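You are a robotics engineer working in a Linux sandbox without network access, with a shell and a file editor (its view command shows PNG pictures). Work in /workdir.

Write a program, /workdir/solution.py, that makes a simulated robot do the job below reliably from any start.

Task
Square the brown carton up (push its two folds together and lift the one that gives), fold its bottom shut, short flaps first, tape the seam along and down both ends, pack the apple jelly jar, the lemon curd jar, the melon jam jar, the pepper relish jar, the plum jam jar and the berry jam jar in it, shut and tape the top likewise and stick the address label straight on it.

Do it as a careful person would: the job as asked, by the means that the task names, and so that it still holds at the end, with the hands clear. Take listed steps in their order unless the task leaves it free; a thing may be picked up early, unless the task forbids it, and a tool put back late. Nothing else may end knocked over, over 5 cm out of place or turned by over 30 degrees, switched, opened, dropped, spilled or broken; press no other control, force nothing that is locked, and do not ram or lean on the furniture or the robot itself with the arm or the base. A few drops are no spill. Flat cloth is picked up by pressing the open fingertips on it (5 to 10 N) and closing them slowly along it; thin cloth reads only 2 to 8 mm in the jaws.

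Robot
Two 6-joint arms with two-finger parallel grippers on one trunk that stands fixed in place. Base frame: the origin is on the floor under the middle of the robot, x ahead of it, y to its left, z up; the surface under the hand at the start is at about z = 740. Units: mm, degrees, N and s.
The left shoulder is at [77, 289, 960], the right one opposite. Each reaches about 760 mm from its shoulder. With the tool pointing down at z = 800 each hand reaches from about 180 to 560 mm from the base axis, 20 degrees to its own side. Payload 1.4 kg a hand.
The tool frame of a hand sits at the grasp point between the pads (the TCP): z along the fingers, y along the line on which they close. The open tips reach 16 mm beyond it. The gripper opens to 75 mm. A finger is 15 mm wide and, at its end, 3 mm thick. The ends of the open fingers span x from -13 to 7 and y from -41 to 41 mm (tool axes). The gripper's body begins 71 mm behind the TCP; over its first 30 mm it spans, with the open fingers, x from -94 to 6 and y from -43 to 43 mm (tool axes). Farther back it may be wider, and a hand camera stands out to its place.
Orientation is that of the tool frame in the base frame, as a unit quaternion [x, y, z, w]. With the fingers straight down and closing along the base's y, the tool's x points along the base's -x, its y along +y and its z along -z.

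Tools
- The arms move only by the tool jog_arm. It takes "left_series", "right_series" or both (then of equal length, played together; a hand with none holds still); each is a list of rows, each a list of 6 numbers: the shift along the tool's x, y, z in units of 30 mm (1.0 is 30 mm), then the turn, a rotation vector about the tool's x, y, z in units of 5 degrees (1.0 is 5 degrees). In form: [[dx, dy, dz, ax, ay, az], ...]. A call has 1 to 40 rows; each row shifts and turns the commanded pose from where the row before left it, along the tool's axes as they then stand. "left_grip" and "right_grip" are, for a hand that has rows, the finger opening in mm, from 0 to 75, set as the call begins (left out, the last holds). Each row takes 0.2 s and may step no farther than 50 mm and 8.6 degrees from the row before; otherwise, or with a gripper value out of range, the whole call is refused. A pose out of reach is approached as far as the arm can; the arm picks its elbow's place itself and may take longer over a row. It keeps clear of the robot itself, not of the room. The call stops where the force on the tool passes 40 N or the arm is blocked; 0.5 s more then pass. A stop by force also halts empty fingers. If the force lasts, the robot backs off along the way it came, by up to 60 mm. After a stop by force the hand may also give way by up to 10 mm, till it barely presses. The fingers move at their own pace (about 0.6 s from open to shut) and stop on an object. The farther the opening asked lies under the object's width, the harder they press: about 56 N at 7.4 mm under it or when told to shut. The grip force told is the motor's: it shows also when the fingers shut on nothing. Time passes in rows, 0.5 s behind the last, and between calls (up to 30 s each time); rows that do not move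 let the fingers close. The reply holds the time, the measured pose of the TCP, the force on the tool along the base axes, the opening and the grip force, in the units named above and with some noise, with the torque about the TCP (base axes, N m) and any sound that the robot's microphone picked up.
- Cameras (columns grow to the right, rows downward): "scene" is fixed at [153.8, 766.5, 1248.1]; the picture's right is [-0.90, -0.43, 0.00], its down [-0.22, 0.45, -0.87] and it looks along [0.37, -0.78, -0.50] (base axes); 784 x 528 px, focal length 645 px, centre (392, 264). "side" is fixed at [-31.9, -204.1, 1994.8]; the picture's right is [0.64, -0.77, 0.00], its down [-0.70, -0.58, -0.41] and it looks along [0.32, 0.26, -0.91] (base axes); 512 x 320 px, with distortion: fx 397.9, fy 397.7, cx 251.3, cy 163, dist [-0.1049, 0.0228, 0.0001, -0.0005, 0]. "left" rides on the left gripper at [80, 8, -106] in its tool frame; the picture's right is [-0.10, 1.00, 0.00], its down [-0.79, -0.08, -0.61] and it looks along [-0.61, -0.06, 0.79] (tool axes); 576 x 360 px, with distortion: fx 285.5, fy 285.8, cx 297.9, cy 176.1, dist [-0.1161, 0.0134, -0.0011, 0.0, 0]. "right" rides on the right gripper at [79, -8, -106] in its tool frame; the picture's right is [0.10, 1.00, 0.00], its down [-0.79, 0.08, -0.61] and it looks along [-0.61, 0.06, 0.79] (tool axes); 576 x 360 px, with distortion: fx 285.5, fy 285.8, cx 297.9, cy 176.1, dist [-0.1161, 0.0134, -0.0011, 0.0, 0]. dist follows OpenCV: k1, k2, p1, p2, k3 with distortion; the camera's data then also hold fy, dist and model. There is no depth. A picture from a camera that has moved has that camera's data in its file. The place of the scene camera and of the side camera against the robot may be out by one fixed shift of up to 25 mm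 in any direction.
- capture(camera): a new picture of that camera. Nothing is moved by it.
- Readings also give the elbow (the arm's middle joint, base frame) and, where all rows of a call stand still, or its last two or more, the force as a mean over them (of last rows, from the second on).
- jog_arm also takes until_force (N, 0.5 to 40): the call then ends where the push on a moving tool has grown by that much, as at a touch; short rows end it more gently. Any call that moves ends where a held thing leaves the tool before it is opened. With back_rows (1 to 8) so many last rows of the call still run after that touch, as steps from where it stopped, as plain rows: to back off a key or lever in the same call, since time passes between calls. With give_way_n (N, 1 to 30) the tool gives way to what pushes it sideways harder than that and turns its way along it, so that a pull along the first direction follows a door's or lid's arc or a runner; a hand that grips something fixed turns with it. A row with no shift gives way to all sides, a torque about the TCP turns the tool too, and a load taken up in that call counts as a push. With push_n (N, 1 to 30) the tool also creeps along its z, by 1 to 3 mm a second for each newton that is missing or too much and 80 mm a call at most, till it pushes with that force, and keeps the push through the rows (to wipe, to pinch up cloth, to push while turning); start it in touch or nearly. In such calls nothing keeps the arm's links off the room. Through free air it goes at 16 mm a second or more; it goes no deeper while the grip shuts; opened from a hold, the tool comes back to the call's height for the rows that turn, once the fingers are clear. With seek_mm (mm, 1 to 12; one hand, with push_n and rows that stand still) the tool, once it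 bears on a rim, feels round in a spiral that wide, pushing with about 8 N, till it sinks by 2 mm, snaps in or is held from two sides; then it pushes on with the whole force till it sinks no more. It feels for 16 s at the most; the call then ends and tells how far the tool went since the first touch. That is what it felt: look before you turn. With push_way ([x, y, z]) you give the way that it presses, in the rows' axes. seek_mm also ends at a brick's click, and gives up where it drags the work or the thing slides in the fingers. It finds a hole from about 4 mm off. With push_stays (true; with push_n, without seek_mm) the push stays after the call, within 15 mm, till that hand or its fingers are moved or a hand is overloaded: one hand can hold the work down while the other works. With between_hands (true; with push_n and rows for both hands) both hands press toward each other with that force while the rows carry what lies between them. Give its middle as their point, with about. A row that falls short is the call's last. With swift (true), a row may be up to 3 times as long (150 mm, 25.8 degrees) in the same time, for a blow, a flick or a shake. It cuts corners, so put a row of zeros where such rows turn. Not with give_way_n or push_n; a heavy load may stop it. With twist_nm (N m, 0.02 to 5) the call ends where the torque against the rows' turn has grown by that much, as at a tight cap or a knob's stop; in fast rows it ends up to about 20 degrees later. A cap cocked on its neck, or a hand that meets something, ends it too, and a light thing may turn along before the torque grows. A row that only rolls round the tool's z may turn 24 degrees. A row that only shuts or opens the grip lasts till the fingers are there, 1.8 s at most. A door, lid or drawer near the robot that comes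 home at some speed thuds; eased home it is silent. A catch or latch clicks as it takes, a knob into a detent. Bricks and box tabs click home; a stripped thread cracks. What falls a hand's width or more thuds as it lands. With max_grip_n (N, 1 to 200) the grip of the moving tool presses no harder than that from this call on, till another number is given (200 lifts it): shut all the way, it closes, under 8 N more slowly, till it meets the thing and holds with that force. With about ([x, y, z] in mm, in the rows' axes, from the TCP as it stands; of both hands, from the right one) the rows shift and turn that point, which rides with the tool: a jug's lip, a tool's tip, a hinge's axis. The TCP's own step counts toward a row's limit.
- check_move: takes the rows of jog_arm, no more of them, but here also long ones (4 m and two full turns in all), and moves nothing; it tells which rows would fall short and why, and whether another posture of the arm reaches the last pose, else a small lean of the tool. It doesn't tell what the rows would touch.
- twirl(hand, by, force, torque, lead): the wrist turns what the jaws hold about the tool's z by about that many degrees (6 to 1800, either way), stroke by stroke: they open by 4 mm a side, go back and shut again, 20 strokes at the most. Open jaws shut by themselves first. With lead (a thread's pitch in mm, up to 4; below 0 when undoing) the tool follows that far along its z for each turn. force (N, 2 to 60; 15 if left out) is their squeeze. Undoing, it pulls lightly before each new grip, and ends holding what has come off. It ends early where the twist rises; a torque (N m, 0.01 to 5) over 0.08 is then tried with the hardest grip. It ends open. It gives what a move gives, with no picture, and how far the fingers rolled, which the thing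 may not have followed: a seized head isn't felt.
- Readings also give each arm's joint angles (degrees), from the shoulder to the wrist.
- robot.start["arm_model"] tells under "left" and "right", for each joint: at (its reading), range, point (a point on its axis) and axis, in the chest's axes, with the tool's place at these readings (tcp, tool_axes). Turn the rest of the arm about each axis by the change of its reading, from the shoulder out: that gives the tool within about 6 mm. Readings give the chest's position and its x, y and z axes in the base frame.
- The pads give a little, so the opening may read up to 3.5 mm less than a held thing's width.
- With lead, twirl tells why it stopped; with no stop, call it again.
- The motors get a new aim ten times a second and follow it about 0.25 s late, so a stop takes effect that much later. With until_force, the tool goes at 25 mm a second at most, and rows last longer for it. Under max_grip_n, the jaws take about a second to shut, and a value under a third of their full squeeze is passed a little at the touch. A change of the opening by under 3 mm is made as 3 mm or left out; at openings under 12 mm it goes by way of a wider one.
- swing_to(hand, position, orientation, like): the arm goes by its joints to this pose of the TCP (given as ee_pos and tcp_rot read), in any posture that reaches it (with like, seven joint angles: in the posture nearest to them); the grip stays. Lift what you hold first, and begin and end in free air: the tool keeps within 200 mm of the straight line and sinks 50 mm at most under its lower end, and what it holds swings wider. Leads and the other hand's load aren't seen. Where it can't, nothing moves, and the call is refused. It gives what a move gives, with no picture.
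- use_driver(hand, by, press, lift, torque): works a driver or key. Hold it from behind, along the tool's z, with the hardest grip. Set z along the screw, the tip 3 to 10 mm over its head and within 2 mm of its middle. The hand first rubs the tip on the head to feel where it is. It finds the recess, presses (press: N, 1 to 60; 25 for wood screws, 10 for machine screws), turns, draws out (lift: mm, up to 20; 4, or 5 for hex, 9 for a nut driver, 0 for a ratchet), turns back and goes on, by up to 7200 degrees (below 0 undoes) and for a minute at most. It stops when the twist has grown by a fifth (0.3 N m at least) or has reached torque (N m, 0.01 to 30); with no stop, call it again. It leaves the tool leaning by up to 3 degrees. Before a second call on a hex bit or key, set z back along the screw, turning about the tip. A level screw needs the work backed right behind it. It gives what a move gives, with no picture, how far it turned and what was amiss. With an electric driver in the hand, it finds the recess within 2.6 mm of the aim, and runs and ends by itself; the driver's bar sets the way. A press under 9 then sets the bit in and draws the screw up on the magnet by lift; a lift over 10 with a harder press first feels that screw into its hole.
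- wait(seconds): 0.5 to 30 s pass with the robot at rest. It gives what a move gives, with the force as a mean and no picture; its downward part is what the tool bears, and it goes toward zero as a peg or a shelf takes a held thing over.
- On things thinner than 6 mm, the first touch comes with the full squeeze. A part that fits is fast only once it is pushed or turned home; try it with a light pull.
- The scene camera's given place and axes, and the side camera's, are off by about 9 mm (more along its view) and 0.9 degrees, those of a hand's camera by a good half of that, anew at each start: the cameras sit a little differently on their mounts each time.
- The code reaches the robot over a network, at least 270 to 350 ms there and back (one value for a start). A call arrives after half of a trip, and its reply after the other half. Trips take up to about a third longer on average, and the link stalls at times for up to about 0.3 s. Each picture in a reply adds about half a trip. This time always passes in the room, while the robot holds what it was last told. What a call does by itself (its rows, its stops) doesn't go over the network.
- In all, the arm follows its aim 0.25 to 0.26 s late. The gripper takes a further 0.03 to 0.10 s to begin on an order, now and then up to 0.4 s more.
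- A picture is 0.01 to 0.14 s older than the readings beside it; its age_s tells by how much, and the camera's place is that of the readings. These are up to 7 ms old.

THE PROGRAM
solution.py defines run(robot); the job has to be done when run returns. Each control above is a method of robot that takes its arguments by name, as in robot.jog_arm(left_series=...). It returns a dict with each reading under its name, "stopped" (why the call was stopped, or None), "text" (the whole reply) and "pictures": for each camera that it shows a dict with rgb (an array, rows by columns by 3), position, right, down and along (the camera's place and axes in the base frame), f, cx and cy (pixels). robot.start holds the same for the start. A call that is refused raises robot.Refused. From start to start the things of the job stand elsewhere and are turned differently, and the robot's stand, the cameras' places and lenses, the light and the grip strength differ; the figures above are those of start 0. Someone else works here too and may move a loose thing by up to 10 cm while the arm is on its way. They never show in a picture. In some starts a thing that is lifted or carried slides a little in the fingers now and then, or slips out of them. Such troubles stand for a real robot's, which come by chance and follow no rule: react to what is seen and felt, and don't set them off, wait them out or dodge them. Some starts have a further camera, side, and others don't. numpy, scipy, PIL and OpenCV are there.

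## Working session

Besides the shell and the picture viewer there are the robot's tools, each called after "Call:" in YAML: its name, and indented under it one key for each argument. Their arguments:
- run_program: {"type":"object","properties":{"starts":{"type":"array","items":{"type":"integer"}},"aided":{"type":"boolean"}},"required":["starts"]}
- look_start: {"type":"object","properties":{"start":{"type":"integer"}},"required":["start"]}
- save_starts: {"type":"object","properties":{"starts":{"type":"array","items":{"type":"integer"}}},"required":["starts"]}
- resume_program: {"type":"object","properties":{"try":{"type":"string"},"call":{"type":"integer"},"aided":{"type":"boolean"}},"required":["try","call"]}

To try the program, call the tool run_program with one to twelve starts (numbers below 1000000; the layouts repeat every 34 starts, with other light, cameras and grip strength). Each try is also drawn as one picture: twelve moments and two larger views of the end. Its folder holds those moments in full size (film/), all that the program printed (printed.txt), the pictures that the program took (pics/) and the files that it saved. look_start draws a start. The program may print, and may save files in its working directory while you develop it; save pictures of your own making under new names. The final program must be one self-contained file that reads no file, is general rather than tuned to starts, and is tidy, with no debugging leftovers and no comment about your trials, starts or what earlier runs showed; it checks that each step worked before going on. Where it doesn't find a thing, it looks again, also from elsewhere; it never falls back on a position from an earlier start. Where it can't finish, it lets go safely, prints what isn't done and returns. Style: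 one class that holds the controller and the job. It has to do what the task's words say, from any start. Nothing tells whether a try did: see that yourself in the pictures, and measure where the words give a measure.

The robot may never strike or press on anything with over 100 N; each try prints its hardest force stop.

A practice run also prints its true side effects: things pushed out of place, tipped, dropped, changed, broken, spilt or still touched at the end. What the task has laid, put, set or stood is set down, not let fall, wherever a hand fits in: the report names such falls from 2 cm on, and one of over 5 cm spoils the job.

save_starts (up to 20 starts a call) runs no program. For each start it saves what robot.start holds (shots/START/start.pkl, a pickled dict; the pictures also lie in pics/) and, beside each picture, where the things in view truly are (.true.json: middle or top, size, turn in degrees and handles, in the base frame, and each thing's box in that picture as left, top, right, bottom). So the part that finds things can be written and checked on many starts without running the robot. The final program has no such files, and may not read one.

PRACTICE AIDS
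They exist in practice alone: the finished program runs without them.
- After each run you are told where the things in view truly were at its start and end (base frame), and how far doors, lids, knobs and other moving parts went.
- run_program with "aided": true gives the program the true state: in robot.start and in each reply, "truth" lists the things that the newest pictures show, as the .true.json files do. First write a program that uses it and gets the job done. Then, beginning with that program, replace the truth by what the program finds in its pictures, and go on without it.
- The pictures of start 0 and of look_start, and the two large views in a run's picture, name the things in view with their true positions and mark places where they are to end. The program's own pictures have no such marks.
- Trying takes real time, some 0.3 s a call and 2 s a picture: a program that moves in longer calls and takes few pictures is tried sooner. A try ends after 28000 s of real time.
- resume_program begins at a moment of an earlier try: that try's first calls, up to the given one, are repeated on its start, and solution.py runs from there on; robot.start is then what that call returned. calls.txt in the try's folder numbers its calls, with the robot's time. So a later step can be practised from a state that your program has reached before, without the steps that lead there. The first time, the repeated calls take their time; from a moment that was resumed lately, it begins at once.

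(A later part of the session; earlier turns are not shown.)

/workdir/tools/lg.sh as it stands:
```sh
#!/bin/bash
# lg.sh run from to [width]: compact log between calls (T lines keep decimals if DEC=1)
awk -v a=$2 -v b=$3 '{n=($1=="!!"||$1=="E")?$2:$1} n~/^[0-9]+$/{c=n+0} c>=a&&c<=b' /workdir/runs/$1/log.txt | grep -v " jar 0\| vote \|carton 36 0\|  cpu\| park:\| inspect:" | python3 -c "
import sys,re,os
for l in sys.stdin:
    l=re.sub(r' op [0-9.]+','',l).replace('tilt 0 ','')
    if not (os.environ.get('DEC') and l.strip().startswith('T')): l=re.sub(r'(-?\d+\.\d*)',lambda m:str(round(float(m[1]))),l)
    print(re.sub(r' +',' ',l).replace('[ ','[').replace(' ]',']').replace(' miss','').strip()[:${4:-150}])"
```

```bash
cd /workdir && cat src/70_shutting.py
```

```text
    # ------------------------------------------------------------ folding the flaps

    def nip(self, hand, way):
        self.travel(hand, backed(way, 45), grip=32, exact=True)
        self.go(hand, way, step=8)
        self.take(hand, "carton's flap", 2.6)

    def fold_short_flap(self, flap):
        """One hand holds the front flap; the other pushes the carton square and the short flap well in."""
        hand, holder = HANDS[flap], HANDS[1 - flap]
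        self.track("right")
        self.park(hand)
        self.nip(holder, nip_front(holder, self.carton))
        if goal := self.better_place(self.shutting_ease):
            self.tow(holder, goal)
        square = sheared(self.carton, 90)

        def pushing(corner, fold, push=0, squaring=0, off=0):
            """With two fingertips on it, the flap and its wall stay in line with the hand."""
            return on_flap(sheared(square, corner), flap, fold, np.interp(fold, (0, 90), (45, 24)), 62,
                           np.interp(fold, (35, 70), (-6, 0)), off, push, -square.axes[:, 0] * squaring)
        first = min(self.carton.corner, 90)
        self.travel(hand, pushing(first, 0, off=30), grip=48, exact=True)
        stages = [(0, 0, 1), (65, 4, 2), (80, 8, 2.5), (90, 15, 3), (90, 30, 3.5), (90, 50, 4), (90, 70, 4, 1)]
        self.go(hand, *(pushing(max(first, corner), *stage) for corner, *stage in stages), step=6)
        for squaring in (2, 4, 0, 5.5, -2):
            self.go(hand, pushing(90, 82, 4, squaring), pushing(90, 100, 4, squaring), step=6)
            reached = self.miss(hand)[2] < 10 and np.linalg.norm(self.miss(hand)) < 18
            if reached:
                self.go(hand, pushing(90, 112, 4, 1), pushing(90, 124, 4), step=6)
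                break
        self.go(hand, *(pushing(90, fold) for fold in (100, 85, 70, 50, 30)), pushing(90, 20, off=30), step=8)
        self.release(holder, 32)
        self.go(holder, backed(self.way[holder], 50))
        self.carton = folded(square, flap, 66) if reached else self.carton
        self.require(reached, "a short flap does not go down")

    def hold_short_flaps(self):
        """The left hand presses the left flap down, and the right one's open fingers take over both short flaps."""
        carton = self.carton
        holding = [on_flap(carton, LEFT, fold, 64, 30, 15, off, push, slant=20)
                   for fold, off, push in ((45, 25, 0), (60, 0, 0), (80, 0, 3), (90, 0, 5))]
        self.travel("left", holding[0], grip=0, exact=True)
        self.go("left", *holding[1:], step=6)
        self.travel("right", on_short_flaps(carton, 80, 18), grip=75)
        self.go("right", on_short_flaps(carton, 50, 15), exact=True)
        self.go("right", *(on_short_flaps(carton, *stage) for stage in ((24, 9, 1), (13, 4, 2.5), (3, 0, 4))), step=5)
        self.carton = folded(folded(carton, LEFT, 85), RIGHT, 85)
        self.go("left", self.shifted("left", (0, 10, 15)), self.shifted("left", (0, 70, 45)), step=10)

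    def fold_front_flap(self):
        """While the left hand holds the carton, the right one leaves the short flaps and pushes the front flap down."""
        carton, hold, (e, n, _) = self.carton, self.way["left"], self.carton.axes.T

        def pushing(fold, push=0, off=0):
            return on_flap(carton, FRONT, fold, np.interp(fold, (0, 90), (35, 22)), 62, -30, off, push)
        self.go("right", on_short_flaps(carton, 20), on_short_flaps(carton, 105, 15))
        self.go("right", raised(pushing(0, off=22), 38), pushing(0, off=22), grip=50, exact=True)
        def push(*stages, more=1.0):
            """Harder pushes come with a pull that squares the carton, which frees the short flaps' edges."""
            ways = [pushing(*stage) for stage in stages]
            ways = [way._replace(force=way.force * more + e * (more - 1) * 4) for way in ways]
            self.move({"right": ways, "left": [hold._replace(force=hold.force - 0.8 * way.force * (1, 1, 0)) for way in ways]}, step=6)
            return self.miss("right") @ n > -17 and self.miss("right")[2] < 10
        for more in (1, 1.4, 1.9):
            if push((0, 1), (8, 3), (18, 5.5), (30, 7), (42, 6.5), more=more) and push((65, 8), (80, 8), (92, 9)):
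                break
            push((30, 0, 12), (5, 0, 15))
        else:
            raise self.Failed("the front flap does not go down")
        push((70, 2), (45,), (40, 0, 25))
        self.carton = folded(carton, FRONT, 49)

    def fold_long_flaps(self):
        """The left hand turns the back flap over the short ones and holds the carton by it, till
        the right one has folded the front flap and holds both shut."""
        self.shift(self.shutting_ease, 2)
        front, back = np.maximum(self.carton.upper[FRONT:], 6)
        if front < 25:
            self.hold_short_flaps()
        self.nip("left", nip_back(self.carton, back))
        self.go("left", *(nip_back(self.carton, fold, fold / 28) for fold in np.linspace(back, 75, 7)), nip_back(self.carton, 86, 7), step=6)
        self.carton = folded(self.carton, BACK, 45)
        if front < 25:
            self.fold_front_flap()
        carton = self.carton
        self.travel("right", raised(on_long_flaps(carton, 45), 28), grip=44, exact=True)
        self.go("right", *(on_long_flaps(carton, *stage) for stage in ((48, 0), (58, 3), (66, 6), (74, 8))), step=5)
        self.go("left", nip_back(carton, 75))
        self.release("left", 14)
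        self.go("left", backed(self.way["left"], 50))
        self.go("right", on_long_flaps(carton, 82, 11), on_long_flaps(carton, 90, 14), step=5)
        self.carton = carton._replace(upper=vec(89, 89, 50, 50))
        self.require(abs(self.miss("right")[2] - 6) < 8 and np.linalg.norm(self.miss("right")) < 26, "the long flaps do not go down")

    # ------------------------------------------------------------ taping

    def take_gun(self, grasp):
        self.approach("left", "gun", lambda gun: raised(on_gun(gun, grasp), 75), 75)
        way = on_gun(self.places["gun"], grasp)
        self.go("left", raised(way, 45), way, step=10, exact=True)
        self.take("left", "gun", 21.8, 3.8, grasp.R.T @ (vec(20, 0, GUN_MIDDLE) - grasp.p),
                  moved(GUN_BALLS, -grasp.R.T @ grasp.p, grasp.R.T))
        self.go("left", raised(way, 20), step=8)

    def put_gun(self, gun, grasp):
        way = on_gun(gun, grasp)
        self.travel("left", raised(way, 20), exact=True)
        self.set_down("left", way, 75)
        self.places["gun"] = gun
        self.go("left", raised(way, 75))

    def ready_gun(self):
        """Lay the gun so that the left hand can take it the way it is used, away from the carton."""
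        self.park("right")
        self.seek("left", "gun")
        if self.gun_home is None:
            self.gun_home = self.places["gun"]
        room, edge = self.room("left", 75, ["gun", "table"]), self.places["table edge"][0]
        hub = vec(*self.gun_home[:2], 0) + rz(self.gun_home[2]) @ HUB
        beside = np.vstack([moved(hand_balls("left", 50), *clasp("left", vec(390, -20, 815), 0, roll, 30)[:2]) for roll in (-30, 60)])

        def merit(gun):
            ways = [raised(on_gun(gun, grasp), up) for grasp in (GUN_CARRY, GUN_USE) for up in (0, 75)]
            blocks = placed_blocks(KINDS["gun"].solid, vec(*gun[:2], 0), rz(gun[2]))
            return min(room(*ways), self.room_for(blocks, ["gun"]), 12) + min(block_gap(beside, stacked(blocks)), CLEAR) / 10
        guns = [vec(*(vec(x, y, 0) - rz(yaw) @ HUB)[:2], yaw) for x, y, yaw in
                product(np.arange(edge + 70, 580, 30), hub[1] - np.arange(0, 100, 30), range(-100, -19, 10))]
        gun = max(guns, key=lambda gun: merit(gun) - np.linalg.norm(gun - self.gun_home) / 200)
        self.take_gun(GUN_CARRY)
        self.put_gun(gun, GUN_CARRY)

    def return_gun(self):
        self.take_gun(GUN_CARRY)
        self.put_gun(self.gun_home, GUN_CARRY)
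        self.seek("left", "gun")
        off = self.places["gun"] - self.gun_home
        self.require(np.linalg.norm(off[:2]) < 25 and abs(wrap(off[2])) < 12, "the gun is not back in its place")

    def roll_on_top(self, start, end):
        """Press the roller on the seam and draw it along."""
        carton = self.carton
        sunk = self.feel({"left": rolling(carton, start, ON_TOP, 18, -3 * Z)})["left"]
        self.require(abs(sunk) < 15, "the gun did not come down on the seam")
        self.go("left", *(rolling(carton, along, ON_TOP - sunk, 18, -5.5 * Z) for along in (start, end)), step=6)
        self.go("left", rolling(carton, end - 4, ON_TOP - sunk + 2, 18))

    def roll_on_end(self, hand, heights, slope, hold):
        """Press the roller on the end wall at that hand's side and draw it along, while the right hand holds the carton."""
        carton, side = self.carton, SIDE[hand]
        for up, push in ((heights[0], 1.5), (heights[0], 4.5), (heights[1], 4.5), (heights[1], 0)):
            way = rolling(carton, -side * ON_END, up, slope, X * side * push)
            self.move({"left": [way], "right": [hold._replace(force=hold.force - way.force / 2)]}, step=3.5)

    def tack(self):
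        """A short strip of tape keeps the long flaps shut when the right hand leaves them."""
        if not self.way["right"].force.any():
            self.fold_long_flaps()
        self.take_gun(GUN_USE)
        carton = self.carton
        self.travel("left", rolling(carton, -220, 110, 15))
        self.go("left", rolling(carton, -150, 105, 18), rolling(carton, -20, 88, 18), exact=True)
        self.roll_on_top(-20, -88)
        self.go("left", rolling(carton, -110, 80, 18), rolling(carton, -240, 90, 15), step=8)
        self.go("right", on_long_flaps(carton, 90), raised(on_long_flaps(carton, 90), 70), step=8)
        self.carton = carton._replace(upper=np.full(4, 90.0))

    def tape(self):
        """One strip up the right end, along the seam and down the left end."""
        if self.holding:
            self.track("right")
        else:
            self.shift(self.shutting_ease, 2)
            self.take_gun(GUN_USE)
        carton = self.carton
        self.travel("right", on_front_edge(carton, 25), grip=0, exact=True)
        sunk = self.feel({"right": on_front_edge(carton, 0, -3 * Z)})["right"]
        self.require(abs(sunk) < 12, "the hand did not come down on the carton")
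        hold = on_front_edge(carton, -sunk, -9 * Z)
        self.go("right", hold)
        self.go("left", *(rolling(carton, *stage) for stage in ((-150, 100, 15, NONE, 15), (0, 95, 15, NONE, 15), (140, 84, 20),
                                                                (140, 55, 16), (136, 2, 15))), exact=True)
        self.roll_on_end("right", (2, 42), 15, hold)
        self.go("left", rolling(carton, 128, 74, 17), rolling(carton, 100, 74, 18), step=5)
        self.roll_on_top(97, -88)
        self.go("left", rolling(carton, -105, 75, 25), rolling(carton, -130, 70, 40), rolling(carton, -132, 38, 50), step=5)
        self.roll_on_end("left", (36, -1), 50, hold)
        self.go("left", rolling(carton, -230, 30, 30), rolling(carton, -260, 110, 15), step=10)
        self.go("right", on_front_edge(carton, 0), on_front_edge(carton, 60), step=8)
        self.park("right")
        self.put_gun(self.places["gun"], GUN_USE)
```

```bash
cd /workdir && cat src/39_poses.py src/75_turning.py
```

```text
# ---------------------------------------------------------------- how the hands meet the things

PAD = vec(-3, 0, 0)
NIP = vec(-3, 0, 8)
KNUCKLE = vec(-3, 0, 13)
ROLLER = vec(141.5, -50.5, GUN_MIDDLE)
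ON_TOP, ON_END = LONG_HINGE + 13.5, LONG / 2 + 16  # the roller's axis on the shut carton, from the carton's middle
ROLLS = (46, 54, 62)  # how far the hands may be rolled as they clasp the carton to tip it
ASIDE = -410.0  # jars wait to the right of this y
CARRY_HEIGHT = TABLE + 35  # where a jar is held to be moved on the table
# The folds give only when pushed at the level of their creases. With the outer finger on the table,
# the inner one is at that height above it when the hand has that tilt and opening.
AT_FOLD = {"left": (4.0, 24, 4.0), "right": (8.7, 20, 19.4)}
# The hand on the gun's handle, in the gun's axes: as it can be taken where it lies, and as it is used.
GUN_CARRY = Way(vec(-68, -17, GUN_MIDDLE - 4), lean(0, 24))
GUN_USE = Way(vec(-65, -17, GUN_MIDDLE - 8), ry(-15) @ DOWN @ rz(180))
GUN_BALLS = vec([-135, -17, 0, 22], [-45, -17, 0, 22], [105, -25, 0, 28], [141, -50, -14, 15], [141, -50, 14, 15],
                *[(33 + 30 * cos(a), 8 + 30 * sin(a), 0, 29) for a in range(0, 360, 60)]) + (0, 0, GUN_MIDDLE, 0)
# Where the jars go: along the carton, the TCP's place across it, the hand's tilt along and across it,
# and the height at which the jar is held.
Slot = namedtuple("Slot", "along across tilt side hold")
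SLOTS = [Slot(along, across, tilt, side, hold) for along, tilt, hold in ((-73, 40, 772), (68, 3, 780), (-5, 0, 778))
         for across, side in ((-23, -13), (28, 18))]


def stretch(spot):
    """How far a spot on the table is from the right arm's foot."""
    return np.linalg.norm((spot - shoulder("right"))[:2])


def raised(way, by):
    return way._replace(p=way.p + Z * by, force=NONE)


def backed(way, by):
    return way._replace(p=way.p - way.R[:, 2] * by, force=NONE)


def over(way, share=1.0):
    """Above and behind a way point, where the hand's camera sees what the hand is going for."""
    return raised(backed(way, 40 * share), 40 * share)


def stepped(places):
    """A path through places (x, y, yaw) in short steps."""
    return np.vstack([places[0], *(np.linspace(a, b, 2 + int(np.linalg.norm((b - a) * (1, 1, 3)) / 15))[1:]
                                   for a, b in zip(places, places[1:]))])


def heading(carton):
    """The azimuth of the direction across the carton's length."""
    return atan(carton.axes[0, 0], -carton.axes[1, 0])


def within(carton, along, across, up):
    return carton.centre + carton.axes @ vec(along, across, up)


def aimed(azimuth, tilt, x):
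    """The axes of a tool that is tilted toward an azimuth, with its x as near as may be to a direction."""
    z = lean(azimuth, tilt)[:, 2]
    return frame(z, cross(z, x))


def sheared(carton, corner):
    """The carton with another corner angle and its front wall where it was."""
    shift = vec(cos(corner) - cos(carton.corner), sin(corner) - sin(carton.corner), 0) * SHORT / 2
    return carton._replace(centre=within(carton, *shift), corner=corner)


def folded(carton, flap, fold):
    return carton._replace(upper=np.where(np.arange(4) == flap, fold, carton.upper))


def at_fold(hand, flat, inward, up, lean_more=0, squeeze=0, press=0):
    """A fingertip at a crease of the flat carton, or some way inward of it and above it."""
    (height, tilt, opening), side = AT_FOLD[hand], SIDE[hand]
    R = rz(flat[2]) @ rx(-side * (tilt + lean_more)) @ ry(-np.interp(flat[0], (400, 520), (14, 25))) @ DOWN
    outward = rz(flat[2]) @ Y * side
    point = vec(*flat[:2], TABLE + height + up) + rz(flat[2]) @ X * -15 + outward * ((LONG + SHORT) / 2 - inward)
    return place(point, R, -outward * squeeze - Z * press, (4, -side * (opening / 2 + 3), 16))


def opening_shift(flat):
    """How far the carton slides to the right as it opens, to stay within the right hand's reach."""
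    return np.clip(flat[1] - 70, 0, 150)


def opening_ways(flat, corner, squeeze=0, felt=None):
    """Both hands at the folds of the carton opened that far; felt tells where they met the folds."""
    (left, left_up), (right, right_up) = ((felt or {}).get(hand, (0, 0)) for hand in HANDS)
    shift, climb = np.interp(corner, (55, 90), (0, opening_shift(flat))), np.interp(corner, (45, 58), (0, 12))
    rise, hard = SHORT * sin(corner) - np.interp(corner, (50, 90), (0, 12)), max(squeeze - 12, 0)
    return {"left": at_fold("left", flat, left + shift + climb * cos(corner) / max(sin(corner), 0.5), left_up + climb,
                            np.interp(corner, (60, 90), (0, 10)), squeeze - hard / 2, 0.7 * hard),
            "right": at_fold("right", flat, right - shift + SHORT * (1 - cos(corner)) * (1 - min(hard, 3) / 5), right_up + rise,
                             np.interp(corner, (10, 23, 50, 90), (0, 22, 22, 10)), squeeze, hard / 5)}


def opened(flat):
    """The lying carton as it springs back after the opening."""
    return resting(sheared(flat_carton(*(flat - rz(flat[2]) @ Y * opening_shift(flat))), 44))


def on_flap(carton, flap, fold, tilt, up=62, along=0, off=0, push=0, extra=NONE, slant=0):
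    """Fingertips on an upper flap, side by side along its crease."""
    (middle, out, level), a = walls(carton)[flap], carton.axes[:, 2]
    rising, inward = a * cos(fold) - out * sin(fold), -out * cos(fold) - a * sin(fold)
    hinge = middle + a * (SHORT_HINGE, LONG_HINGE)[flap // 2] + level * along
    R = aimed(atan(-out[1], -out[0]) + slant, tilt, out)
    return place(hinge + rising * up - inward * (9 + off), R, inward * push + extra, KNUCKLE)


def nip_front(hand, carton):
    """The fingers about the top of the front flap, on the hand's own side."""
    (middle, _, e), (_, n, a) = walls(carton)[FRONT], carton.axes.T
    side = SIDE[hand]
    R = turn(-side * 33 * n) @ frame(-a, side * n)
    aside = np.interp(90 + side * (carton.corner - 90), (42, 80), (46, 70))
    return place(middle - e * side * aside + a * (LONG_HINGE + FLAP - 19), R, at=NIP)


def nip_bend(carton):
    """How steeply the hand has to come at a flap of the lying carton, to keep the wrist off the trunk."""
    return np.interp(carton.centre[0], (380, 410, 480), (42, 35, 15))


def nip_upper(carton, bend=0):
    """The right hand's fingers about the flap of the wall that is uppermost in the lying carton."""
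    (middle, _, e), (_, n, a) = walls(carton)[BACK], carton.axes.T
    R = turn(-bend * e) @ turn(30 * n) @ frame(-a, -n)
    return place(middle - e * 30 + a * (LONG_HINGE + FLAP - 22), R, at=NIP)


def nip_back(carton, fold, press=0):
    """The left hand's fingers about the left end of the back flap, with their flat sides toward the seam."""
    e, n, a = carton.axes.T
    rising = a * cos(fold) - n * sin(fold)
    z = e * cos(28) - rising * sin(28)
    return place(within(carton, -90, (SHORT + CARD) / 2, LONG_HINGE) + rising * 53, frame(z, cross(z, rising)), -a * press, NIP)


def on_short_flaps(carton, height, along=0, push=0):
    """The right hand's open fingers, one on each short flap."""
    e, _, a = carton.axes.T
    return place(within(carton, along, -25, SHORT_HINGE + 2 + height), turn(20 * e) @ frame(-a, -e), -a * push)


def on_long_flaps(carton, fold, push=0):
    """The right hand's half open fingers across the seam, one of them going with the front flap."""
    _, n, a = carton.axes.T
    point = within(carton, 85, 54 * (sin(fold) - 1) - 2 * cos(fold), LONG_HINGE + 2 + 54 * cos(fold))
    return place(point, lean(heading(carton) + 90, 45), push * (n * np.interp(fold, (48, 74, 82), (0.33, 0.14, -0.08)) - a))


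def on_front_edge(carton, height, force=NONE):
    """The right hand's shut fingers on the shut carton, laid low to leave the seam free."""
    return place(within(carton, 38, -57, LONG_HINGE + 2.5 + height), lean(heading(carton) + 15, 68, -78), force)


def on_gun(gun, grasp):
    return Way(vec(*gun[:2], 0) + rz(gun[2]) @ grasp.p, rz(gun[2]) @ grasp.R)


def rolling(carton, along, up, slope, force=NONE, across=0):
    """The left hand with the gun's roller at a place of the carton and its nose sloping to the right."""
    e, _, a = carton.axes.T
    nose, keel = e * sin(slope) - a * cos(slope), e * cos(slope) + a * sin(slope)
    R = np.column_stack([nose, keel, cross(nose, keel)]) @ GUN_USE.R
    return place(within(carton, along, across, up), R, carton.axes @ force, GUN_USE.R.T @ (ROLLER - GUN_USE.p))


def clasp(hand, pivot, azimuth, roll, off=0, push=0):
    """Open fingertips against the end wall on the hand's side, rolled about the carton's length."""
    inward, under = rz(azimuth) @ -Y * SIDE[hand], rz(azimuth) @ ry(-roll) @ -Z
    z, x = inward * cos(16) + under * sin(16), under * cos(16) - inward * sin(16)
    return place(pivot - inward * (LONG / 2 + CARD + off), frame(z, cross(z, x)), inward * push, (-8, 0, 16))


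def on_jar(spot, azimuth, tilt, height):
    """The fingers about a jar; a hand that lies low takes it nearer to its tips."""
    return place(vec(*spot[:2], height), lean(azimuth, tilt), at=PAD + Z * np.interp(tilt, (45, 63, 65), (0, 11, 20)))


def in_carton(carton, along, across, height, tilt, side=0):
    """The right hand with a jar in the open carton."""
    R = turn(side * carton.axes[:, 0]) @ lean(heading(carton) + 90, tilt)
    return place(vec(*within(carton, along, across, 0)[:2], height), R, at=PAD)


def into_slot(carton, slot):
    """The way down to a jar's slot, with the wrist and the camera clear of the flaps."""
    entry, tilt = min(slot.along, 30) + 15 * (slot.along < -30), max(slot.tilt, 15)
    return [in_carton(carton, entry, 0, 975, tilt), in_carton(carton, entry, 0, 935, tilt),
            in_carton(carton, slot.along, 0, 850, slot.tilt),
            *(in_carton(carton, slot.along, slot.across, slot.hold + up, slot.tilt, slot.side) for up in (38, 12))]


def level_hand(point, azimuth):
    """The right hand nearly level, with its fingers one above the other."""
    return place(point, lean(azimuth, 57, 90))


def laying(carton, along, up):
    """The right hand with the label over the back flap."""
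    return level_hand(within(carton, along, 26, LONG_HINGE + 2 + up), heading(carton) + 90)


def on_label(carton, along, up, push=0):
    """The left hand's shut fingers on the label."""
    return place(within(carton, along, 28, LONG_HINGE + 2 + up), aimed(heading(carton) - 70, 20, Y), -Z * push)


def shutting_needs(carton):
    """The hands' way points that are hardest to reach in shutting and taping a carton."""
    return [("left", backed(nip_back(carton, 75), 45)), ("left", nip_back(carton, 40)), ("left", on_flap(carton, LEFT, 0, 45, off=30)),
            ("left", rolling(carton, -ON_END, -5, 50)), ("left", rolling(carton, 140, 84, 20)),
            ("right", on_short_flaps(carton, 105, 15)), ("right", on_flap(carton, RIGHT, 124, 24))]


def packing_needs(carton):
    return [("right", way) for slot in SLOTS[::2] for way in into_slot(carton, slot)[::2]]


def label_needs(carton):
    return [("right", laying(carton, 20, 100)), ("right", laying(carton, 130, 40)), ("left", on_label(carton, 38, 25))]

    # ------------------------------------------------------------ turning the carton over

    def clasps(self, grip_point, goal, roll):
        """The carton, lifted by a point of its ends and tipped a quarter turn away from the robot
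        onto a place, step by step; with each step the pivot, the azimuth and the hands' roll."""
        carton, steps = self.carton, []
        for t, up in [(0, 0), *((t, 12) for t in np.linspace(0, 1, 11)), (1, -3)]:
            left = max(0, 1 - 2 * t)
            axes = rz(heading(carton) * left) @ ry(90 * t) @ rz(-heading(carton)) @ carton.axes
            pivot = within(carton, *grip_point) * left + vec(*goal, 0) * (1 - left)
            between = resting(carton._replace(centre=pivot - axes @ grip_point, axes=axes))
            steps.append((between, within(between, *grip_point) + Z * up, heading(carton) * left, roll - 90 * t))
        return steps

    def quarter_turn(self, grip_point, wanted):
        """Tip the carton between both hands, and put it down near a place."""
        rooms = {hand: self.room(hand, 50, ["carton", "table"]) for hand in HANDS}
        edge = self.places["table edge"][0]

        def merit(goal, steps):
            hands = min(rooms[hand](*(clasp(hand, *steps[k][1:], off) for k, off in ((0, 16), (4, 0), (8, 0), (-1, 16))))
                        for hand in HANDS)
            space = min(self.room_for(carton_blocks(carton), ["carton"]) for carton, *_ in steps[3::3])
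            return min(hands, 15) + 3 * min(hands, 2) + 2 * min(space, steps[-1][0].centre[0] - edge - 45, 12) \
                - np.linalg.norm(goal - wanted) / 8
        self.shift(lambda carton: 2 * max(self.ease(carton, lambda carton: [
            (hand, clasp(hand, within(carton, *grip_point), heading(carton), roll, off)) for hand in HANDS for off in (0, 16)])
            for roll in ROLLS), 6)
        plans = [(goal, self.clasps(grip_point, goal, roll))
                 for goal, roll in product(vec(*product(range(340, 461, 20), (-20, 0, 20))), ROLLS)]
        steps = max(plans, key=lambda plan: merit(*plan))[1]
        for hand in HANDS:
            self.travel(hand, clasp(hand, *steps[0][1:], 16), grip=50)
        self.settle(*HANDS)
        self.move({hand: [clasp(hand, *steps[0][1:], 5), clasp(hand, *steps[0][1:], 1, 8)] for hand in HANDS}, step=4)
        self.move({hand: [clasp(hand, *step[1:], 1, 8) for step in steps[1:]] for hand in HANDS}, step=8, swing=3)
        self.carton = steps[-1][0]
        self.move({hand: [clasp(hand, *steps[-1][1:], off) for off in (4, 16)] for hand in HANDS}, step=8)

    def tip_over(self):
        self.quarter_turn(vec(0, -15, 0), (410, 0))

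    def set_upright(self):
        self.quarter_turn(vec(0, 0, -22), self.best_place(upright(410, -20, lower=90), self.packing_ease).centre[:2])
        self.carton = upright(*self.carton.centre[:2], lower=90)

    # ------------------------------------------------------------ the label

    def label_ways(self, label):
        """The way to pinch the label's free end, and to peel it off."""
        edge = vec(*label[:2], LABEL_HEIGHT - 9) - rz(label[2]) @ X * LABEL_SIZE[0] / 2
        return [level_hand(edge + rz(label[2]) @ vec(forth, 0, up), label[2]) for forth, up in
                ((-45, 60), (-30, 0), (14, 0), (14, 12), (5, 20), (-20, 30), (-40, 50), (-50, 90), (-50, 130))]

    def make_room_for_label(self):
        self.park("left")
        self.seek("right", "label")
        hand = np.vstack([self.arm("right", self.reach("right", way)[0], hand_balls("right", 44))
                          for way in self.label_ways(self.places["label"])])
        self.shift(lambda carton: min(block_gap(hand, stacked(carton_blocks(carton))), self.ease(carton, label_needs)))

    def stick_label(self):
        """Lay the label along the back flap; the left hand presses it down while the right one slides out."""
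        carton = self.carton
        self.approach("right", "label", lambda label: self.label_ways(label)[0], 44)
        _, before, pinch, *peel = self.label_ways(self.places["label"])
        self.go("right", before, exact=True)
        self.go("right", pinch, step=6)
        self.take("right", "address label", 0.35, balls=[0, 0, 60, 45])
        self.go("right", *peel, step=5)
        lay, press = partial(laying, carton), partial(on_label, carton)
        self.travel("right", lay(20, 100), exact=True)
        self.go("right", lay(20, 70), exact=True)
        self.go("right", lay(20, 58), lay(26, 45), lay(34, 25), lay(37, 8), step=5)
        self.carried["right"] = np.zeros((0, 4))
        self.travel("left", press(-40, 30), grip=0, exact=True)
        self.go("left", press(-40, 0, 4), press(-40, 0, 8), step=5)
        self.go("left", press(-40, 15), press(-8, 25), press(-8, 0, 4), press(-8, 0, 9), step=5)
        self.release("right", 10)
        self.go("right", *(lay(*stage) for stage in ((50, 10), (65, 10), (80, 12), (100, 20), (130, 40))), step=4)
        self.go("left", press(-8, 25), press(38, 25), press(38, 0, 4), press(38, 0, 8), step=5)
        self.go("left", press(38, 25), press(-60, 70), step=8)
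```

```bash
cd /workdir && cat src/55_watching.py src/62_placing.py src/65_opening.py
```

```text
    # ------------------------------------------------------------ following things

    def locate(self, name, views, reach):
        """Look for a thing near where it was; False if it is not there."""
        if name in JAR_HUES:
            seen = self.find_jars(views, self.places[name], reach)
            self.places[name] = seen.get(name, self.places[name])
            return name in seen
        turns = np.arange(-8, 9, 4) if reach < 50 else np.arange(-88, 89, 8)
        return self.find(name, views, self.places[name], reach, turns, 6 if reach < 50 else 12)

    def seek(self, hand, name):
        """Find a thing again, from more and more places."""
        views = []
        for rank in range(4):
            views += self.inspect(hand, vec(*self.places[name][:2], TABLE + 30), rank=rank)
            if any(self.locate(name, views, reach) for reach in (36, 144, 144 + 48 * rank)):
                return
        raise self.Failed(f"cannot find the {name}")

    def approach(self, hand, name, hover, opening):
        """Bring a hand to hover(place) of a thing, and see from there that the thing is still in that place."""
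        for attempt in range(5):
            before = self.places[name]
            self.travel(hand, hover(before), grip=opening, exact=True)
            if not self.locate(name, self.look(hand), 24):
                self.seek(hand, name)
                if attempt and np.linalg.norm(self.places[name][:2] - before[:2]) < 5:
                    return self.travel(hand, hover(self.places[name]), exact=True)
            elif np.linalg.norm(self.places[name][:2] - before[:2]) < 12:
                return
        raise self.Failed(f"the {name} does not stay in its place")

    def fitted(self, views, guess, reach):
        """The carton fitted to its outline in pictures, and the share of the outline that was found."""
        shape, turns = block_shape(carton_blocks(guess)), np.arange(-12, 13, 4) * (1 + reach // 60)
        for shift, _ in peaks(*search(views, card_tone, shape, guess.centre, reach, reach / 6, turns), 1):
            guess = changed(guess, np.r_[shift, np.zeros(5)])
        spread = np.r_[10, 10, 4, 1.5 if guess.corner > 80 else 6, np.where(guess.upper > 0, 8, 4)]
        change, share = fit(views, card_tone, lambda v: block_shape(carton_blocks(changed(guess, v))),
                            np.zeros(8), spread, (14, 9, 6, 4, 3))
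        return changed(guess, change), share

    def track(self, hand, *others):
        """Look at the opened carton with a free hand, and note how it stands: about as it is
        thought to, or as one of the other guesses."""
        views = []
        for rank in range(3):
            views += self.inspect(hand, self.carton.centre, rank=rank) + self.look("scene")[rank > 0:]
            for reach in (36, 120):
                carton, share = max((self.fitted(views, guess, reach) for guess in (self.carton, *others)),
                                    key=lambda result: result[1])
                self.note("carton", reach, share)
                if share > 0.5 - 0.04 * rank:
                    self.carton = carton
                    return
        raise self.Failed("cannot make out how the carton stands")

    # ------------------------------------------------------------ the carton's place

    def ease(self, carton, needs):
        """How well the hands reach the way points that are needed with the carton in that place."""
        return 1.5 * min(self.reach(hand, way)[1] for hand, way in needs(sheared(carton, 90)))

    def shutting_ease(self, carton):
        return self.ease(carton, shutting_needs)

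    def packing_ease(self, carton):
        return self.ease(carton, packing_needs)

    def worth(self, carton, ease):
        """How good a place is for the carton, by its footing, its room, the hands' ease and its turn."""
        footing = sheared(carton, 90).centre[0] - self.places["table edge"][0] - (40 if carton.lower[0] else 72)
        room = self.room_for(carton_blocks(carton), ["carton"])
        return min(footing, room, ease(carton), 18) - 4 * max(abs(heading(carton)) - 3, 0)

    def best_place(self, carton, ease):
        start = vec(*carton.centre[:2], heading(carton))
        places = [changed(carton, np.r_[at - start, np.zeros(5)])
                  for at in vec(*product(range(355, 466, 10), range(-70, 201, 15), (-1.5, 1)))]
        return max(places, key=lambda other: self.worth(other, ease) - np.linalg.norm(other.centre - carton.centre) / 15)

    def better_place(self, ease, enough=9):
        """Where the carton ought to go, or None if it stands well enough."""
        worth = self.worth(self.carton, ease)
        if worth > enough:
            return None
        best = self.best_place(self.carton, ease)
        return best if self.worth(best, ease) > worth + 6 else None

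    def weight(self):
        return 1.5 + JAR_WEIGHT * len(self.packed)

    def tow(self, hand, goal):
        """Draw the carton by the front flap, which the hand holds, till it stands like another."""
        way = nip_front(hand, goal)
        pull = unit(way.p - self.way[hand].p + 0.1 * Z) * (1, 1, 0) * self.weight() / 4
        self.go(hand, raised(self.way[hand], 3), raised(way, 3)._replace(force=pull), way, step=8, exact=True)
        self.carton = goal

    def shift(self, ease, enough=9):
        """Look at the squared carton, and bring it to a better place unless it stands well enough."""
        for attempt in range(4):
            self.park("left")
            self.track("right")
            carton, goal = self.carton, self.better_place(ease, enough - 2 * attempt)
            if not goal:
                return
            if carton.axes[2, 2] > 0.9 and carton.upper[FRONT] < 20:
                hand = HANDS[int(carton.centre[1] < 0)]
                self.park(OTHER[hand])
                self.nip(hand, nip_front(hand, carton))
                self.tow(hand, goal)
                self.release(hand, 32)
                self.go(hand, backed(self.way[hand], 50))
            else:
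                start, end = (vec(*c.centre[:2], heading(c)) for c in (carton, goal))
                top = carton.centre[2] + np.abs(carton.axes[2]) @ (0, SHORT / 2 + CARD, LONG_HINGE + 2)
                reached = self.slide("carton", stepped([start, end]), top, 160, self.weight())
                self.carton = changed(carton, np.r_[reached - start, np.zeros(5)])
        raise self.Failed("the carton does not go to its place")

    # ------------------------------------------------------------ opening the carton

    def flat_room(self, flat, more=0):
        """How far the flat carton, made that much longer, keeps from other things and from tipping off the table."""
        blocks = [standing(flat, flat[2], (2 * (LONG_HINGE + FLAP), LONG + SHORT + more, 13))]
        return min(self.room_for(blocks, ["flat"]), flat[0] - self.places["table edge"][0] - 60)

    def turning_room(self, flat):
        """How good a place is to turn the flat carton any way; the nearer the better."""
        return min(self.flat_room(vec(*flat[:2], yaw)) for yaw in (-55, -35, 35, 55)) - flat[0] / 20

    def opening_room(self, flat):
        """How much room both hands have to open the flat carton in a place and to stand it up."""
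        lying = opened(flat)
        room = min(self.flat_room(flat, 10), self.room_for(carton_blocks(lying), ["flat"]))
        if room > -5:
            steps = [{hand: at_fold(hand, flat, -12, 0) for hand in HANDS}, *(opening_ways(flat, corner) for corner in (23, 60, 94))]
            nip = nip_upper(lying, nip_bend(lying))
            room = min(room, self.room("right", 40, ["flat", "table"])(nip, backed(nip, 35)) + 6,
                       *(self.room(hand, AT_FOLD[hand][2], ["flat", "table"])(*(ways[hand] for ways in steps)) for hand in HANDS))
            return min(room, 20) - np.sum(((flat - (460, 70, 0)) / (32, 65, 9)) ** 2)
        return room - 40

    def best_spot(self, merit):
        return max(vec(*product(range(380, 511, 10), range(-80, 241, 15), (0, -10, -20))), key=merit)

    def flat_path(self, goal):
        """Places through which the flat carton may slide to a goal: straight, or by way of a turn elsewhere."""
        start = self.places["flat"] * (1, 1, 0) + Z * wrap(self.places["flat"][2])
        spot = self.best_spot(self.turning_room)
        paths = [[start, goal], [start, spot + Z * start[2], goal], [start, spot + Z * start[2], spot, goal],
                 [start, vec(spot[0], *start[1:]), spot + Z * start[2], spot, goal], [start, start - 40 * Y, spot, goal]]
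        return min(map(stepped, paths), key=lambda path: sum((CLEAR - self.flat_room(flat)) ** 2 + 10 for flat in path))

    def slide_flat(self, merit):
        """Slide the flat carton till its place is nearly as good as any."""
        goal = self.best_spot(merit)
        for attempt in range(9):
            self.park("right")
            self.seek("left", "flat")
            if merit(self.places["flat"]) > merit(goal) - 5 - attempt:
                return
            self.places["flat"] = self.slide("flat", self.flat_path(goal), TABLE + 13, 210, self.weight())
        raise self.Failed("the flat carton does not go to its place")

    def square_up(self):
        """Push the folds together and lift the right one, which gives."""
        self.slide_flat(self.opening_room)
        flat = self.places["flat"]
        for hand in HANDS:
            self.travel(hand, at_fold(hand, flat, -12, 50), grip=AT_FOLD[hand][2])
        self.move({hand: [at_fold(hand, flat, -10, 12)] for hand in HANDS}, step=12)
        self.settle(*HANDS)
        sunk = self.feel({hand: at_fold(hand, flat, -8, 0, press=3) for hand in HANDS})
        self.require(max(map(abs, sunk.values())) < 8, "the fingers did not come down beside the carton")
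        inward = {"left": 12, "right": -8}
        self.move({hand: [at_fold(hand, flat, inward[hand], -sunk[hand], 0, squeeze, 3 - SIDE[hand]) for squeeze in (0, 3, 6)]
                   for hand in HANDS}, step=3, rest=2)
        felt = {hand: (inward[hand] - SIDE[hand] * rz(flat[2])[:, 1] @ self.miss(hand), -sunk[hand]) for hand in HANDS}
        self.require(abs(felt["left"][0] + felt["right"][0]) < 9, "the fingers did not meet the carton's folds")

        def span():
            return self.point("left", self.way["left"].at) - self.point("right", self.way["right"].at)

        def follow(*stages):
            steps = [opening_ways(flat, corner, squeeze, felt) for corner, squeeze in stages]
            self.move({hand: [ways[hand] for ways in steps] for hand in HANDS}, step=5, rest=2)
        shut = np.linalg.norm(span())
        follow((0, 7), (10, 8), (23, 9))
        for squeeze in (12, 15, 18, 21, 23.5, 26):
            follow((23, squeeze))
            if np.linalg.norm(span()) < shut - 3:
                break
        else:
            follow((23, 9), (10, 7), (0, 4), (0, 0))
            raise self.Failed("the carton's fold does not give")
        stages = (35, 6), (50, 4), (58, 3), (70, 3), (80, 3)
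        follow(*(stage for stage in stages if SHORT * sin(stage[0]) > -span()[2]), (94, 3))
        away = {"right": ((0, -45, -5), (0, -110, -25), (0, -150, -25), (0, -150, 60)), "left": (NONE, NONE, (0, 14, 12), (0, 25, 90))}
        self.move({hand: [self.shifted(hand, rz(flat[2]) @ by) for by in away[hand]] for hand in HANDS}, step=5)
        del self.places["flat"]
        self.carton = opened(flat)

    def stand_up(self):
        """Take the opened carton by a flap and stand it on its top flaps."""
        self.park("left")
        self.track("right", *(resting(sheared(self.carton, corner)) for corner in (30, 58)))
        goal = sheared(self.best_place(upright(400, -10), self.shutting_ease), self.carton.corner)
        bend = nip_bend(self.carton)
        start, end = nip_upper(self.carton, bend), nip_upper(goal)
        ups = [end._replace(p=end.p + Y * aside) for aside in np.linspace(self.carton.centre[1] - goal.centre[1], 0, 7)]
        up = max(ups, key=lambda way: min(self.reach("right", raised(way, 10))[1], 8))
        self.travel("right", backed(start, 35), grip=44, exact=True)
        self.go("right", start, step=8)
        start = raised(start, bend - 15)
        self.go("right", start, grip=16, step=8)
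        self.take("right", "carton", 2.6)
        self.go("right", *(raised(blend(start, up, t), 60 * sin(180 * t) + 10 * t) for t in np.linspace(0.2, 1, 5)),
                raised(end, 10), step=12)
        self.go("right", raised(end, -4), step=5)
        self.release("right", 30)
        self.carton = goal
        self.go("right", backed(end, 20), backed(nip_upper(goal, -8), 50))
```

```bash
cd /workdir && cat src/60_jars.py
```

```text
    # ------------------------------------------------------------ carrying

    def take(self, hand, name, width, weight=0, centre=NONE, balls=()):
        """Shut the fingers on a thing of about that width, and from now on reckon with its load."""
        self.require(np.linalg.norm(self.miss(hand)) < 13, f"the {hand} hand's fingers did not get about the {name}")
        opening = self.grip(hand, max(width - 10, 0))
        self.require(abs(opening - width) < min(5, 0.75 * width), f"the {hand} hand missed the {name}")
        self.holding, self.load[hand], self.carried[hand] = name, (weight, centre), np.reshape(balls, (-1, 4))
        self.taken = hand, self.way[hand], opening

    def release(self, hand, opening):
        self.holding, self.load[hand], self.carried[hand] = None, (0.0, NONE), np.zeros((0, 4))
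        self.grip(hand, opening)

    def set_down(self, hand, way, opening):
        """Lower what is held till something bears it, and let it go."""
        self.go(hand, raised(way, 8), step=10)
        self.load[hand] = (0.0, NONE)
        self.go(hand, raised(way, -2), step=5)
        self.release(hand, opening)

    def strokes(self, hand, name, path, contact, opening):
        """Ways for fingertips to go with a point of a thing through places (x, y, yaw), each as far as
        it can, the longest first. Open fingers turn with the thing."""
        room, strokes = self.room(hand, opening, [name, "table"]), []
        for azimuth, tilt in product(range(-180, 180, 20), (0, 15, 28)):
            ways = (place(at * (1, 1, 0) + rz(at[2]) @ contact, lean(azimuth + at[2] * bool(opening), tilt)) for at in path)
            strokes.append(list(takewhile(lambda way: room(way, raised(way, 50)) > 8, ways)))
        return sorted(filter(len, strokes), key=lambda ways: -len(ways) - room(ways[0], ways[-1]) / 10)[:12]

    def slide(self, name, path, top, span, weight):
        """Press on top of a thing and slide it along a path: with both hands, span apart, if they
        can, else with one. Gives the place reached."""
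        path = np.array(list(takewhile(lambda at: abs(at[2] - path[0, 2]) < 64, path)))
        across = rz(-(path[0, 2] + path[-1, 2]) / 2) @ Y * span / 2

        def length(pair):
            """For how many steps two strokes keep the arms apart, and a little more the wider apart they are."""
            gaps = (gap(*(self.arm(h, self.reach(h, way)[0], hand_balls(h, 0)) for h, way in zip(HANDS, ways))) for ways in zip(*pair))
            gaps = list(takewhile(lambda apart: apart > 22, gaps))
            return len(gaps) + min([*gaps, 45]) / 50
        pair = max(product(*(self.strokes(h, name, path, Z * top + across * SIDE[h], 0) for h in HANDS)), key=length, default=())
        if length(pair) >= min(len(path), 6):
            strokes, opening = {hand: ways[:int(length(pair))] for hand, ways in zip(HANDS, pair)}, 0
        else:
            singles = [(hand, ways) for hand, offset in product(HANDS, (NONE, X, -X, Y, -Y))
                       for ways in self.strokes(hand, name, path, Z * top + offset * span / 4, 75)[:1]]
            self.require(singles, "cannot slide the carton")
            strokes, opening = dict([max(singles, key=lambda single: len(single[1]))]), 75
        for hand in sorted(HANDS, key=lambda h: -np.linalg.norm(self.way[h].p - self.parking[h].p)):
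            self.travel(hand, raised(strokes[hand][0], 45) if hand in strokes else self.parking[hand], grip=opening)
        self.settle(*strokes)
        depths = self.feel({hand: ways[0]._replace(force=-5 * Z) for hand, ways in strokes.items()})
        self.require(max(map(abs, depths.values())) < 11, "the fingers did not come down on the carton")
        press, drag = (8 + weight / 2) / len(strokes), (8 + 1.5 * weight) / 4 / len(strokes)

        def dragging(hand, way, toward):
            return raised(way, -depths[hand])._replace(force=unit(toward * (1, 1, 0) + 0.5 * Z) * (drag, drag, 0) - press * Z)
        self.move({hand: [dragging(hand, b, b.p - a.p) for a, b in zip(ways[:1] + ways, ways)]
                   for hand, ways in strokes.items()}, step=16, rest=2)
        for _ in range(2):
            short = {h: (ways[-1].p + ways[-1].R @ TIP - self.point(h)) * (1, 1, 0) for h, ways in strokes.items()}
            self.move({h: [dragging(h, raised(self.shifted(h, 0.7 * by), depths[h]), by)] for h, by in short.items()}, rest=2)
        self.move({hand: [self.shifted(hand, NONE), self.shifted(hand, 50 * Z)] for hand in strokes})
        return path[min(map(len, strokes.values())) - 1]

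    # ------------------------------------------------------------ the jars

    def jar_hold(self, hand, name, spot, tilt, height):
        """The roomiest way to hold a jar that stands on a spot, with its room."""
        room = self.room(hand, WIDE, [name])
        ways = [on_jar(spot, azimuth, tilt, height) for azimuth in range(-180, 180, 10)]
        return max(((room(way, over(way), raised(way, 60)), way) for way in ways), key=lambda result: result[0])

    def pick_jar(self, hand, name, tilt, height):
        self.approach(hand, name, lambda spot: over(self.jar_hold(hand, name, spot, tilt, height)[1]), WIDE)
        way = place(vec(*self.places[name][:2], height), self.way[hand].R, at=self.way[hand].at)
        self.go(hand, over(way, 0.7), over(way, 0.42), step=10, exact=True)
        self.go(hand, way, step=6, exact=True)
        middle = way.at + way.R.T @ Z * ((TABLE + JAR_TOP) / 2 - height)
        self.take(hand, name, 50, JAR_WEIGHT, middle, [*middle, 33])
        self.go(hand, raised(way, 25), step=10)

    def free_spots(self, name, xs, ys):
        """Spots on the table where a jar has room, those nearest to the right arm first."""
        obstacles, edge = self.obstacles([name, "table"]), self.places["table edge"][0]
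        return sorted((vec(x, y, 0) for y, x in product(ys, xs)
                       if x > edge + 42 and block_gap(vec([x, y, JAR_TOP, 26]), obstacles) > 22), key=stretch)

    def jar_move(self, name):
        """A hand, a tilt and a way point that bring a jar aside, or else nearer; None if there is none."""
        first, count = max(self.places["table edge"][0] + 45, 280), len(self.jars_in_the_way())
        aside = self.free_spots(name, first + np.arange(3) * 84, ASIDE - np.arange(5) * 84)
        aside = aside[:count][::-1] + aside[count:count + 2]
        nearer = [spot for spot in self.free_spots(name, range(420, 601, 45), range(-300, 1, 50))
                  if stretch(spot) < stretch(self.places[name]) - 30]
        for least, (hand, spots) in product((6, 0, -6), (("right", aside), ("right", nearer), ("left", nearer))):
            tilts = [tilt for tilt in (10, 25, 40, -15, 50, 56, 63, 65)
                     if self.jar_hold(hand, name, self.places[name], tilt, CARRY_HEIGHT)[0] > least]
            for spot, tilt in product(spots, tilts):
                room, way = self.jar_hold(hand, name, spot, tilt, CARRY_HEIGHT)
                if room > least:
                    return hand, tilt, way
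        return None

    def jars_in_the_way(self):
        names = [name for name in JAR_HUES if self.places[name][1] > ASIDE + 25]
        return sorted(names, key=lambda name: stretch(self.places[name]))

    def clear_table(self):
        """Stand the jars at the side, and fetch those behind the carton once that has been drawn nearer."""
        for _ in range(14):
            waiting = self.jars_in_the_way()
            if not waiting:
                return
            name, move = next(((name, move) for name in waiting if (move := self.jar_move(name))), (None, None))
            if not move:
                self.slide_flat(self.turning_room)
                self.require(any(map(self.jar_move, waiting)), f"cannot reach the {waiting[0]}")
                continue
            hand, tilt, way = move
            self.park(OTHER[hand])
            self.pick_jar(hand, name, tilt, CARRY_HEIGHT)
            self.travel(hand, raised(way, 25))
            self.set_down(hand, way, WIDE)
            self.places[name] = vec(*(way.p + way.R @ way.at)[:2], 0)
            self.go(hand, over(way))
            if not self.locate(name, self.look(hand), 24):
                self.seek(hand, name)
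        raise self.Failed("the jars do not stay aside")

    def pack(self):
        for slot in SLOTS[len(self.packed):]:
            name = max((name for name in JAR_HUES if name not in self.packed), key=lambda name: stretch(self.places[name]) / 50
                       + min(self.jar_hold("right", name, self.places[name], slot.tilt, slot.hold)[0], 6))
            self.shift(self.packing_ease)
            self.pick_jar("right", name, slot.tilt, slot.hold)
            above, entry, *inside, down = into_slot(self.carton, slot)
            self.travel("right", above)
            self.go("right", entry, exact=True)
            self.go("right", *inside, step=10, exact=True)
            self.set_down("right", down, 60)
            self.packed.append(name)
            del self.places[name]
            self.go("right", *inside[::-1], entry, above, step=10)
```

```bash
cd /workdir && tools/lg.sh 119_start1 724 745 330; echo; tools/lg.sh 119_start18 776 790 330; echo; tools/lg.sh 119_start26 768 786 330
```

```text
E 728 track [402 -17 794] yaw -3 corner 93 [90 90 90 93]
T track [403 -16 792] yaw -3 corner 87 bt=90 ft=90 lt=90 rt=90
J lem[-70 -38 -23] pep[-75 32 -23] app[70 -28 -23] mel[-3 -27 -27] plu[-7 48 -27]
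729 tape:1978 r [342 -55 873] [-1 -3 0]
730 tape:1978 r [344 -48 874] [1 3 2]
731 tape:1978 r [342 -53 871] [-1 -1 -2]
732 tape:1979 r [342 -57 849] [-1 -5 2]
733 tape:1979 r [342 -57 849] [-1 -5 0]
733 feel {'right': -2}
734 tape:1982 r [342 -55 850] [-1 -4 1]
!! 735 ['left hand out of reach, approached as far as the arm can: row 24 (row 24: the arm would meet the other arm; short by 17 mm and 0 degrees)']
735 TROUBLE tape the top a place was out of reach
at ['tape:1983', 'go:1094', 'move:1072', 'play:1060']
T trouble [402 -16 792] yaw -3 corner 87 bb=90 bt=90 ft=90 lt=90 rt=90
J lem[-70 -38 -23] pep[-76 32 -23] app[70 -28 -23] mel[-3 -26 -27] plu[-8 48 -27]
737 withdraw:2106 l [419 -133 1041] [1 0 1]
739 withdraw:2108 l [378 416 742] [27 -34 -22]
739 TROUBLE tape the top the left hand is held up
at ['withdraw:2108', 'travel:1188', 'settle:1080', 'require:970']
T trouble [402 -16 792] yaw -3 corner 87 bb=90 bt=90 ft=90 lt=90 rt=90
J lem[-70 -38 -23] pep[-76 32 -23] app[70 -29 -23] mel[-3 -26 -27] plu[-8 48 -27]
741 withdraw:2106 l [378 416 742] [27 -34 -22]
742 withdraw:2108 l [378 416 742] [27 -34 -22]
742 TROUBLE tape the top the left hand is held up
at ['withdraw:2108', 'travel:1188', 'settle:1080', 'require:970']
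T trouble [402 -16 792] yaw -3 corner 87 bb=90 bt=90 ft=90 lt=90 rt=90
J lem[-70 -38 -23] pep[-76 32 -23] app[70 -29 -23] mel[-3 -26 -27] plu[-8 48 -27]
744 withdraw:2106 l [378 416 742] [27 -34 -22]
745 withdraw:2108 l [378 416 742] [27 -34 -22]

E 780 track [462 -36 794] yaw 0 corner 91 [90 90 90 90]
T track [460 -35 792] yaw -1 corner 87 bt=90 ft=90 lt=90 rt=90
J pep[-68 35 -23] app[75 -29 -23] ber[77 50 -23] plu[1 -31 -27] mel[-8 48 -27]
781 tape:1978 r [404 -76 872] [-1 -2 0]
782 tape:1978 r [404 -75 872] [-1 0 -1]
783 tape:1979 r [404 -75 852] [0 0 4]
784 tape:1979 r [403 -75 851] [-2 0 0]
784 feel {'right': -4}
785 tape:1982 r [403 -73 853] [-2 2 2]
!! 786 ['left hand out of reach, approached as far as the arm can: row 23 (row 23: the arm would meet the other arm; short by 33 mm and 2 degrees)']
786 TROUBLE tape the top a place was out of reach
at ['tape:1983', 'go:1094', 'move:1072', 'play:1060']
T trouble [460 -35 792] yaw -1 corner 87 bb=90 bt=90 ft=90 lt=90 rt=90
J pep[-68 35 -23] app[75 -29 -23] ber[76 50 -23] plu[1 -30 -27] mel[-9 49 -27]
788 withdraw:2106 l [486 -149 1058] [0 0 0]
790 withdraw:2108 l [511 387 746] [24 -51 -19]
790 TROUBLE tape the top the left hand is held up
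at ['withdraw:2108', 'travel:1188', 'settle:1080', 'require:970']
T trouble [460 -35 792] yaw -1 corner 87 bb=90 bt=90 ft=90 lt=90 rt=90
J pep[-68 35 -23] app[75 -29 -23] ber[76 50 -23] plu[1 -30 -27] mel[-9 49 -27]

772 carton 120 0
E 776 track [404 -14 794] yaw -3 corner 93 [90 90 90 90]
T track [406 -15 792] yaw -3 corner 87 bt=90 ft=90 lt=90 rt=90
J lem[-67 -39 -22] app[-74 34 -23] pep[75 -31 -23] plu[74 49 -23] ber[0 -30 -27] mel[0 49 -27]
777 tape:1978 r [343 -48 874] [-2 1 2]
778 tape:1978 r [344 -48 873] [-1 0 0]
779 tape:1979 r [345 -50 850] [0 -1 3]
780 tape:1979 r [345 -50 850] [-1 -2 0]
780 feel {'right': -2}
781 tape:1982 r [344 -48 851] [-1 0 1]
!! 782 ['left hand out of reach, approached as far as the arm can: row 22 (row 22: the arm would meet the other arm; short by 8 mm and 1 degrees)']
782 TROUBLE tape the top a place was out of reach
at ['tape:1983', 'go:1094', 'move:1072', 'play:1060']
T trouble [406 -15 792] yaw -3 corner 87 bb=90 bt=90 ft=90 rt=90
J lem[-67 -38 -24] app[-74 34 -23] pep[76 -31 -23] plu[74 49 -23] ber[0 -29 -27] mel[1 50 -27]
784 withdraw:2106 l [420 -126 1061] [0 0 2]
!! 786 ['left hand out of reach, approached as far as the arm can: row 4 (row 4: joint 6 at its end (1 is at the shoulder); short by 23 mm and 1 degrees)']
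786 TROUBLE tape the top a place was out of reach
at ['withdraw:2108', 'travel:1185', 'play:1060']
T trouble [406 -15 792] yaw -3 corner 87 bb=90 bt=90 ft=90 rt=90
J lem[-67 -38 -23] app[-74 34 -23] pep[76 -31 -23] plu[74 49 -23] ber[1 -29 -27] mel[1 50 -27]
```

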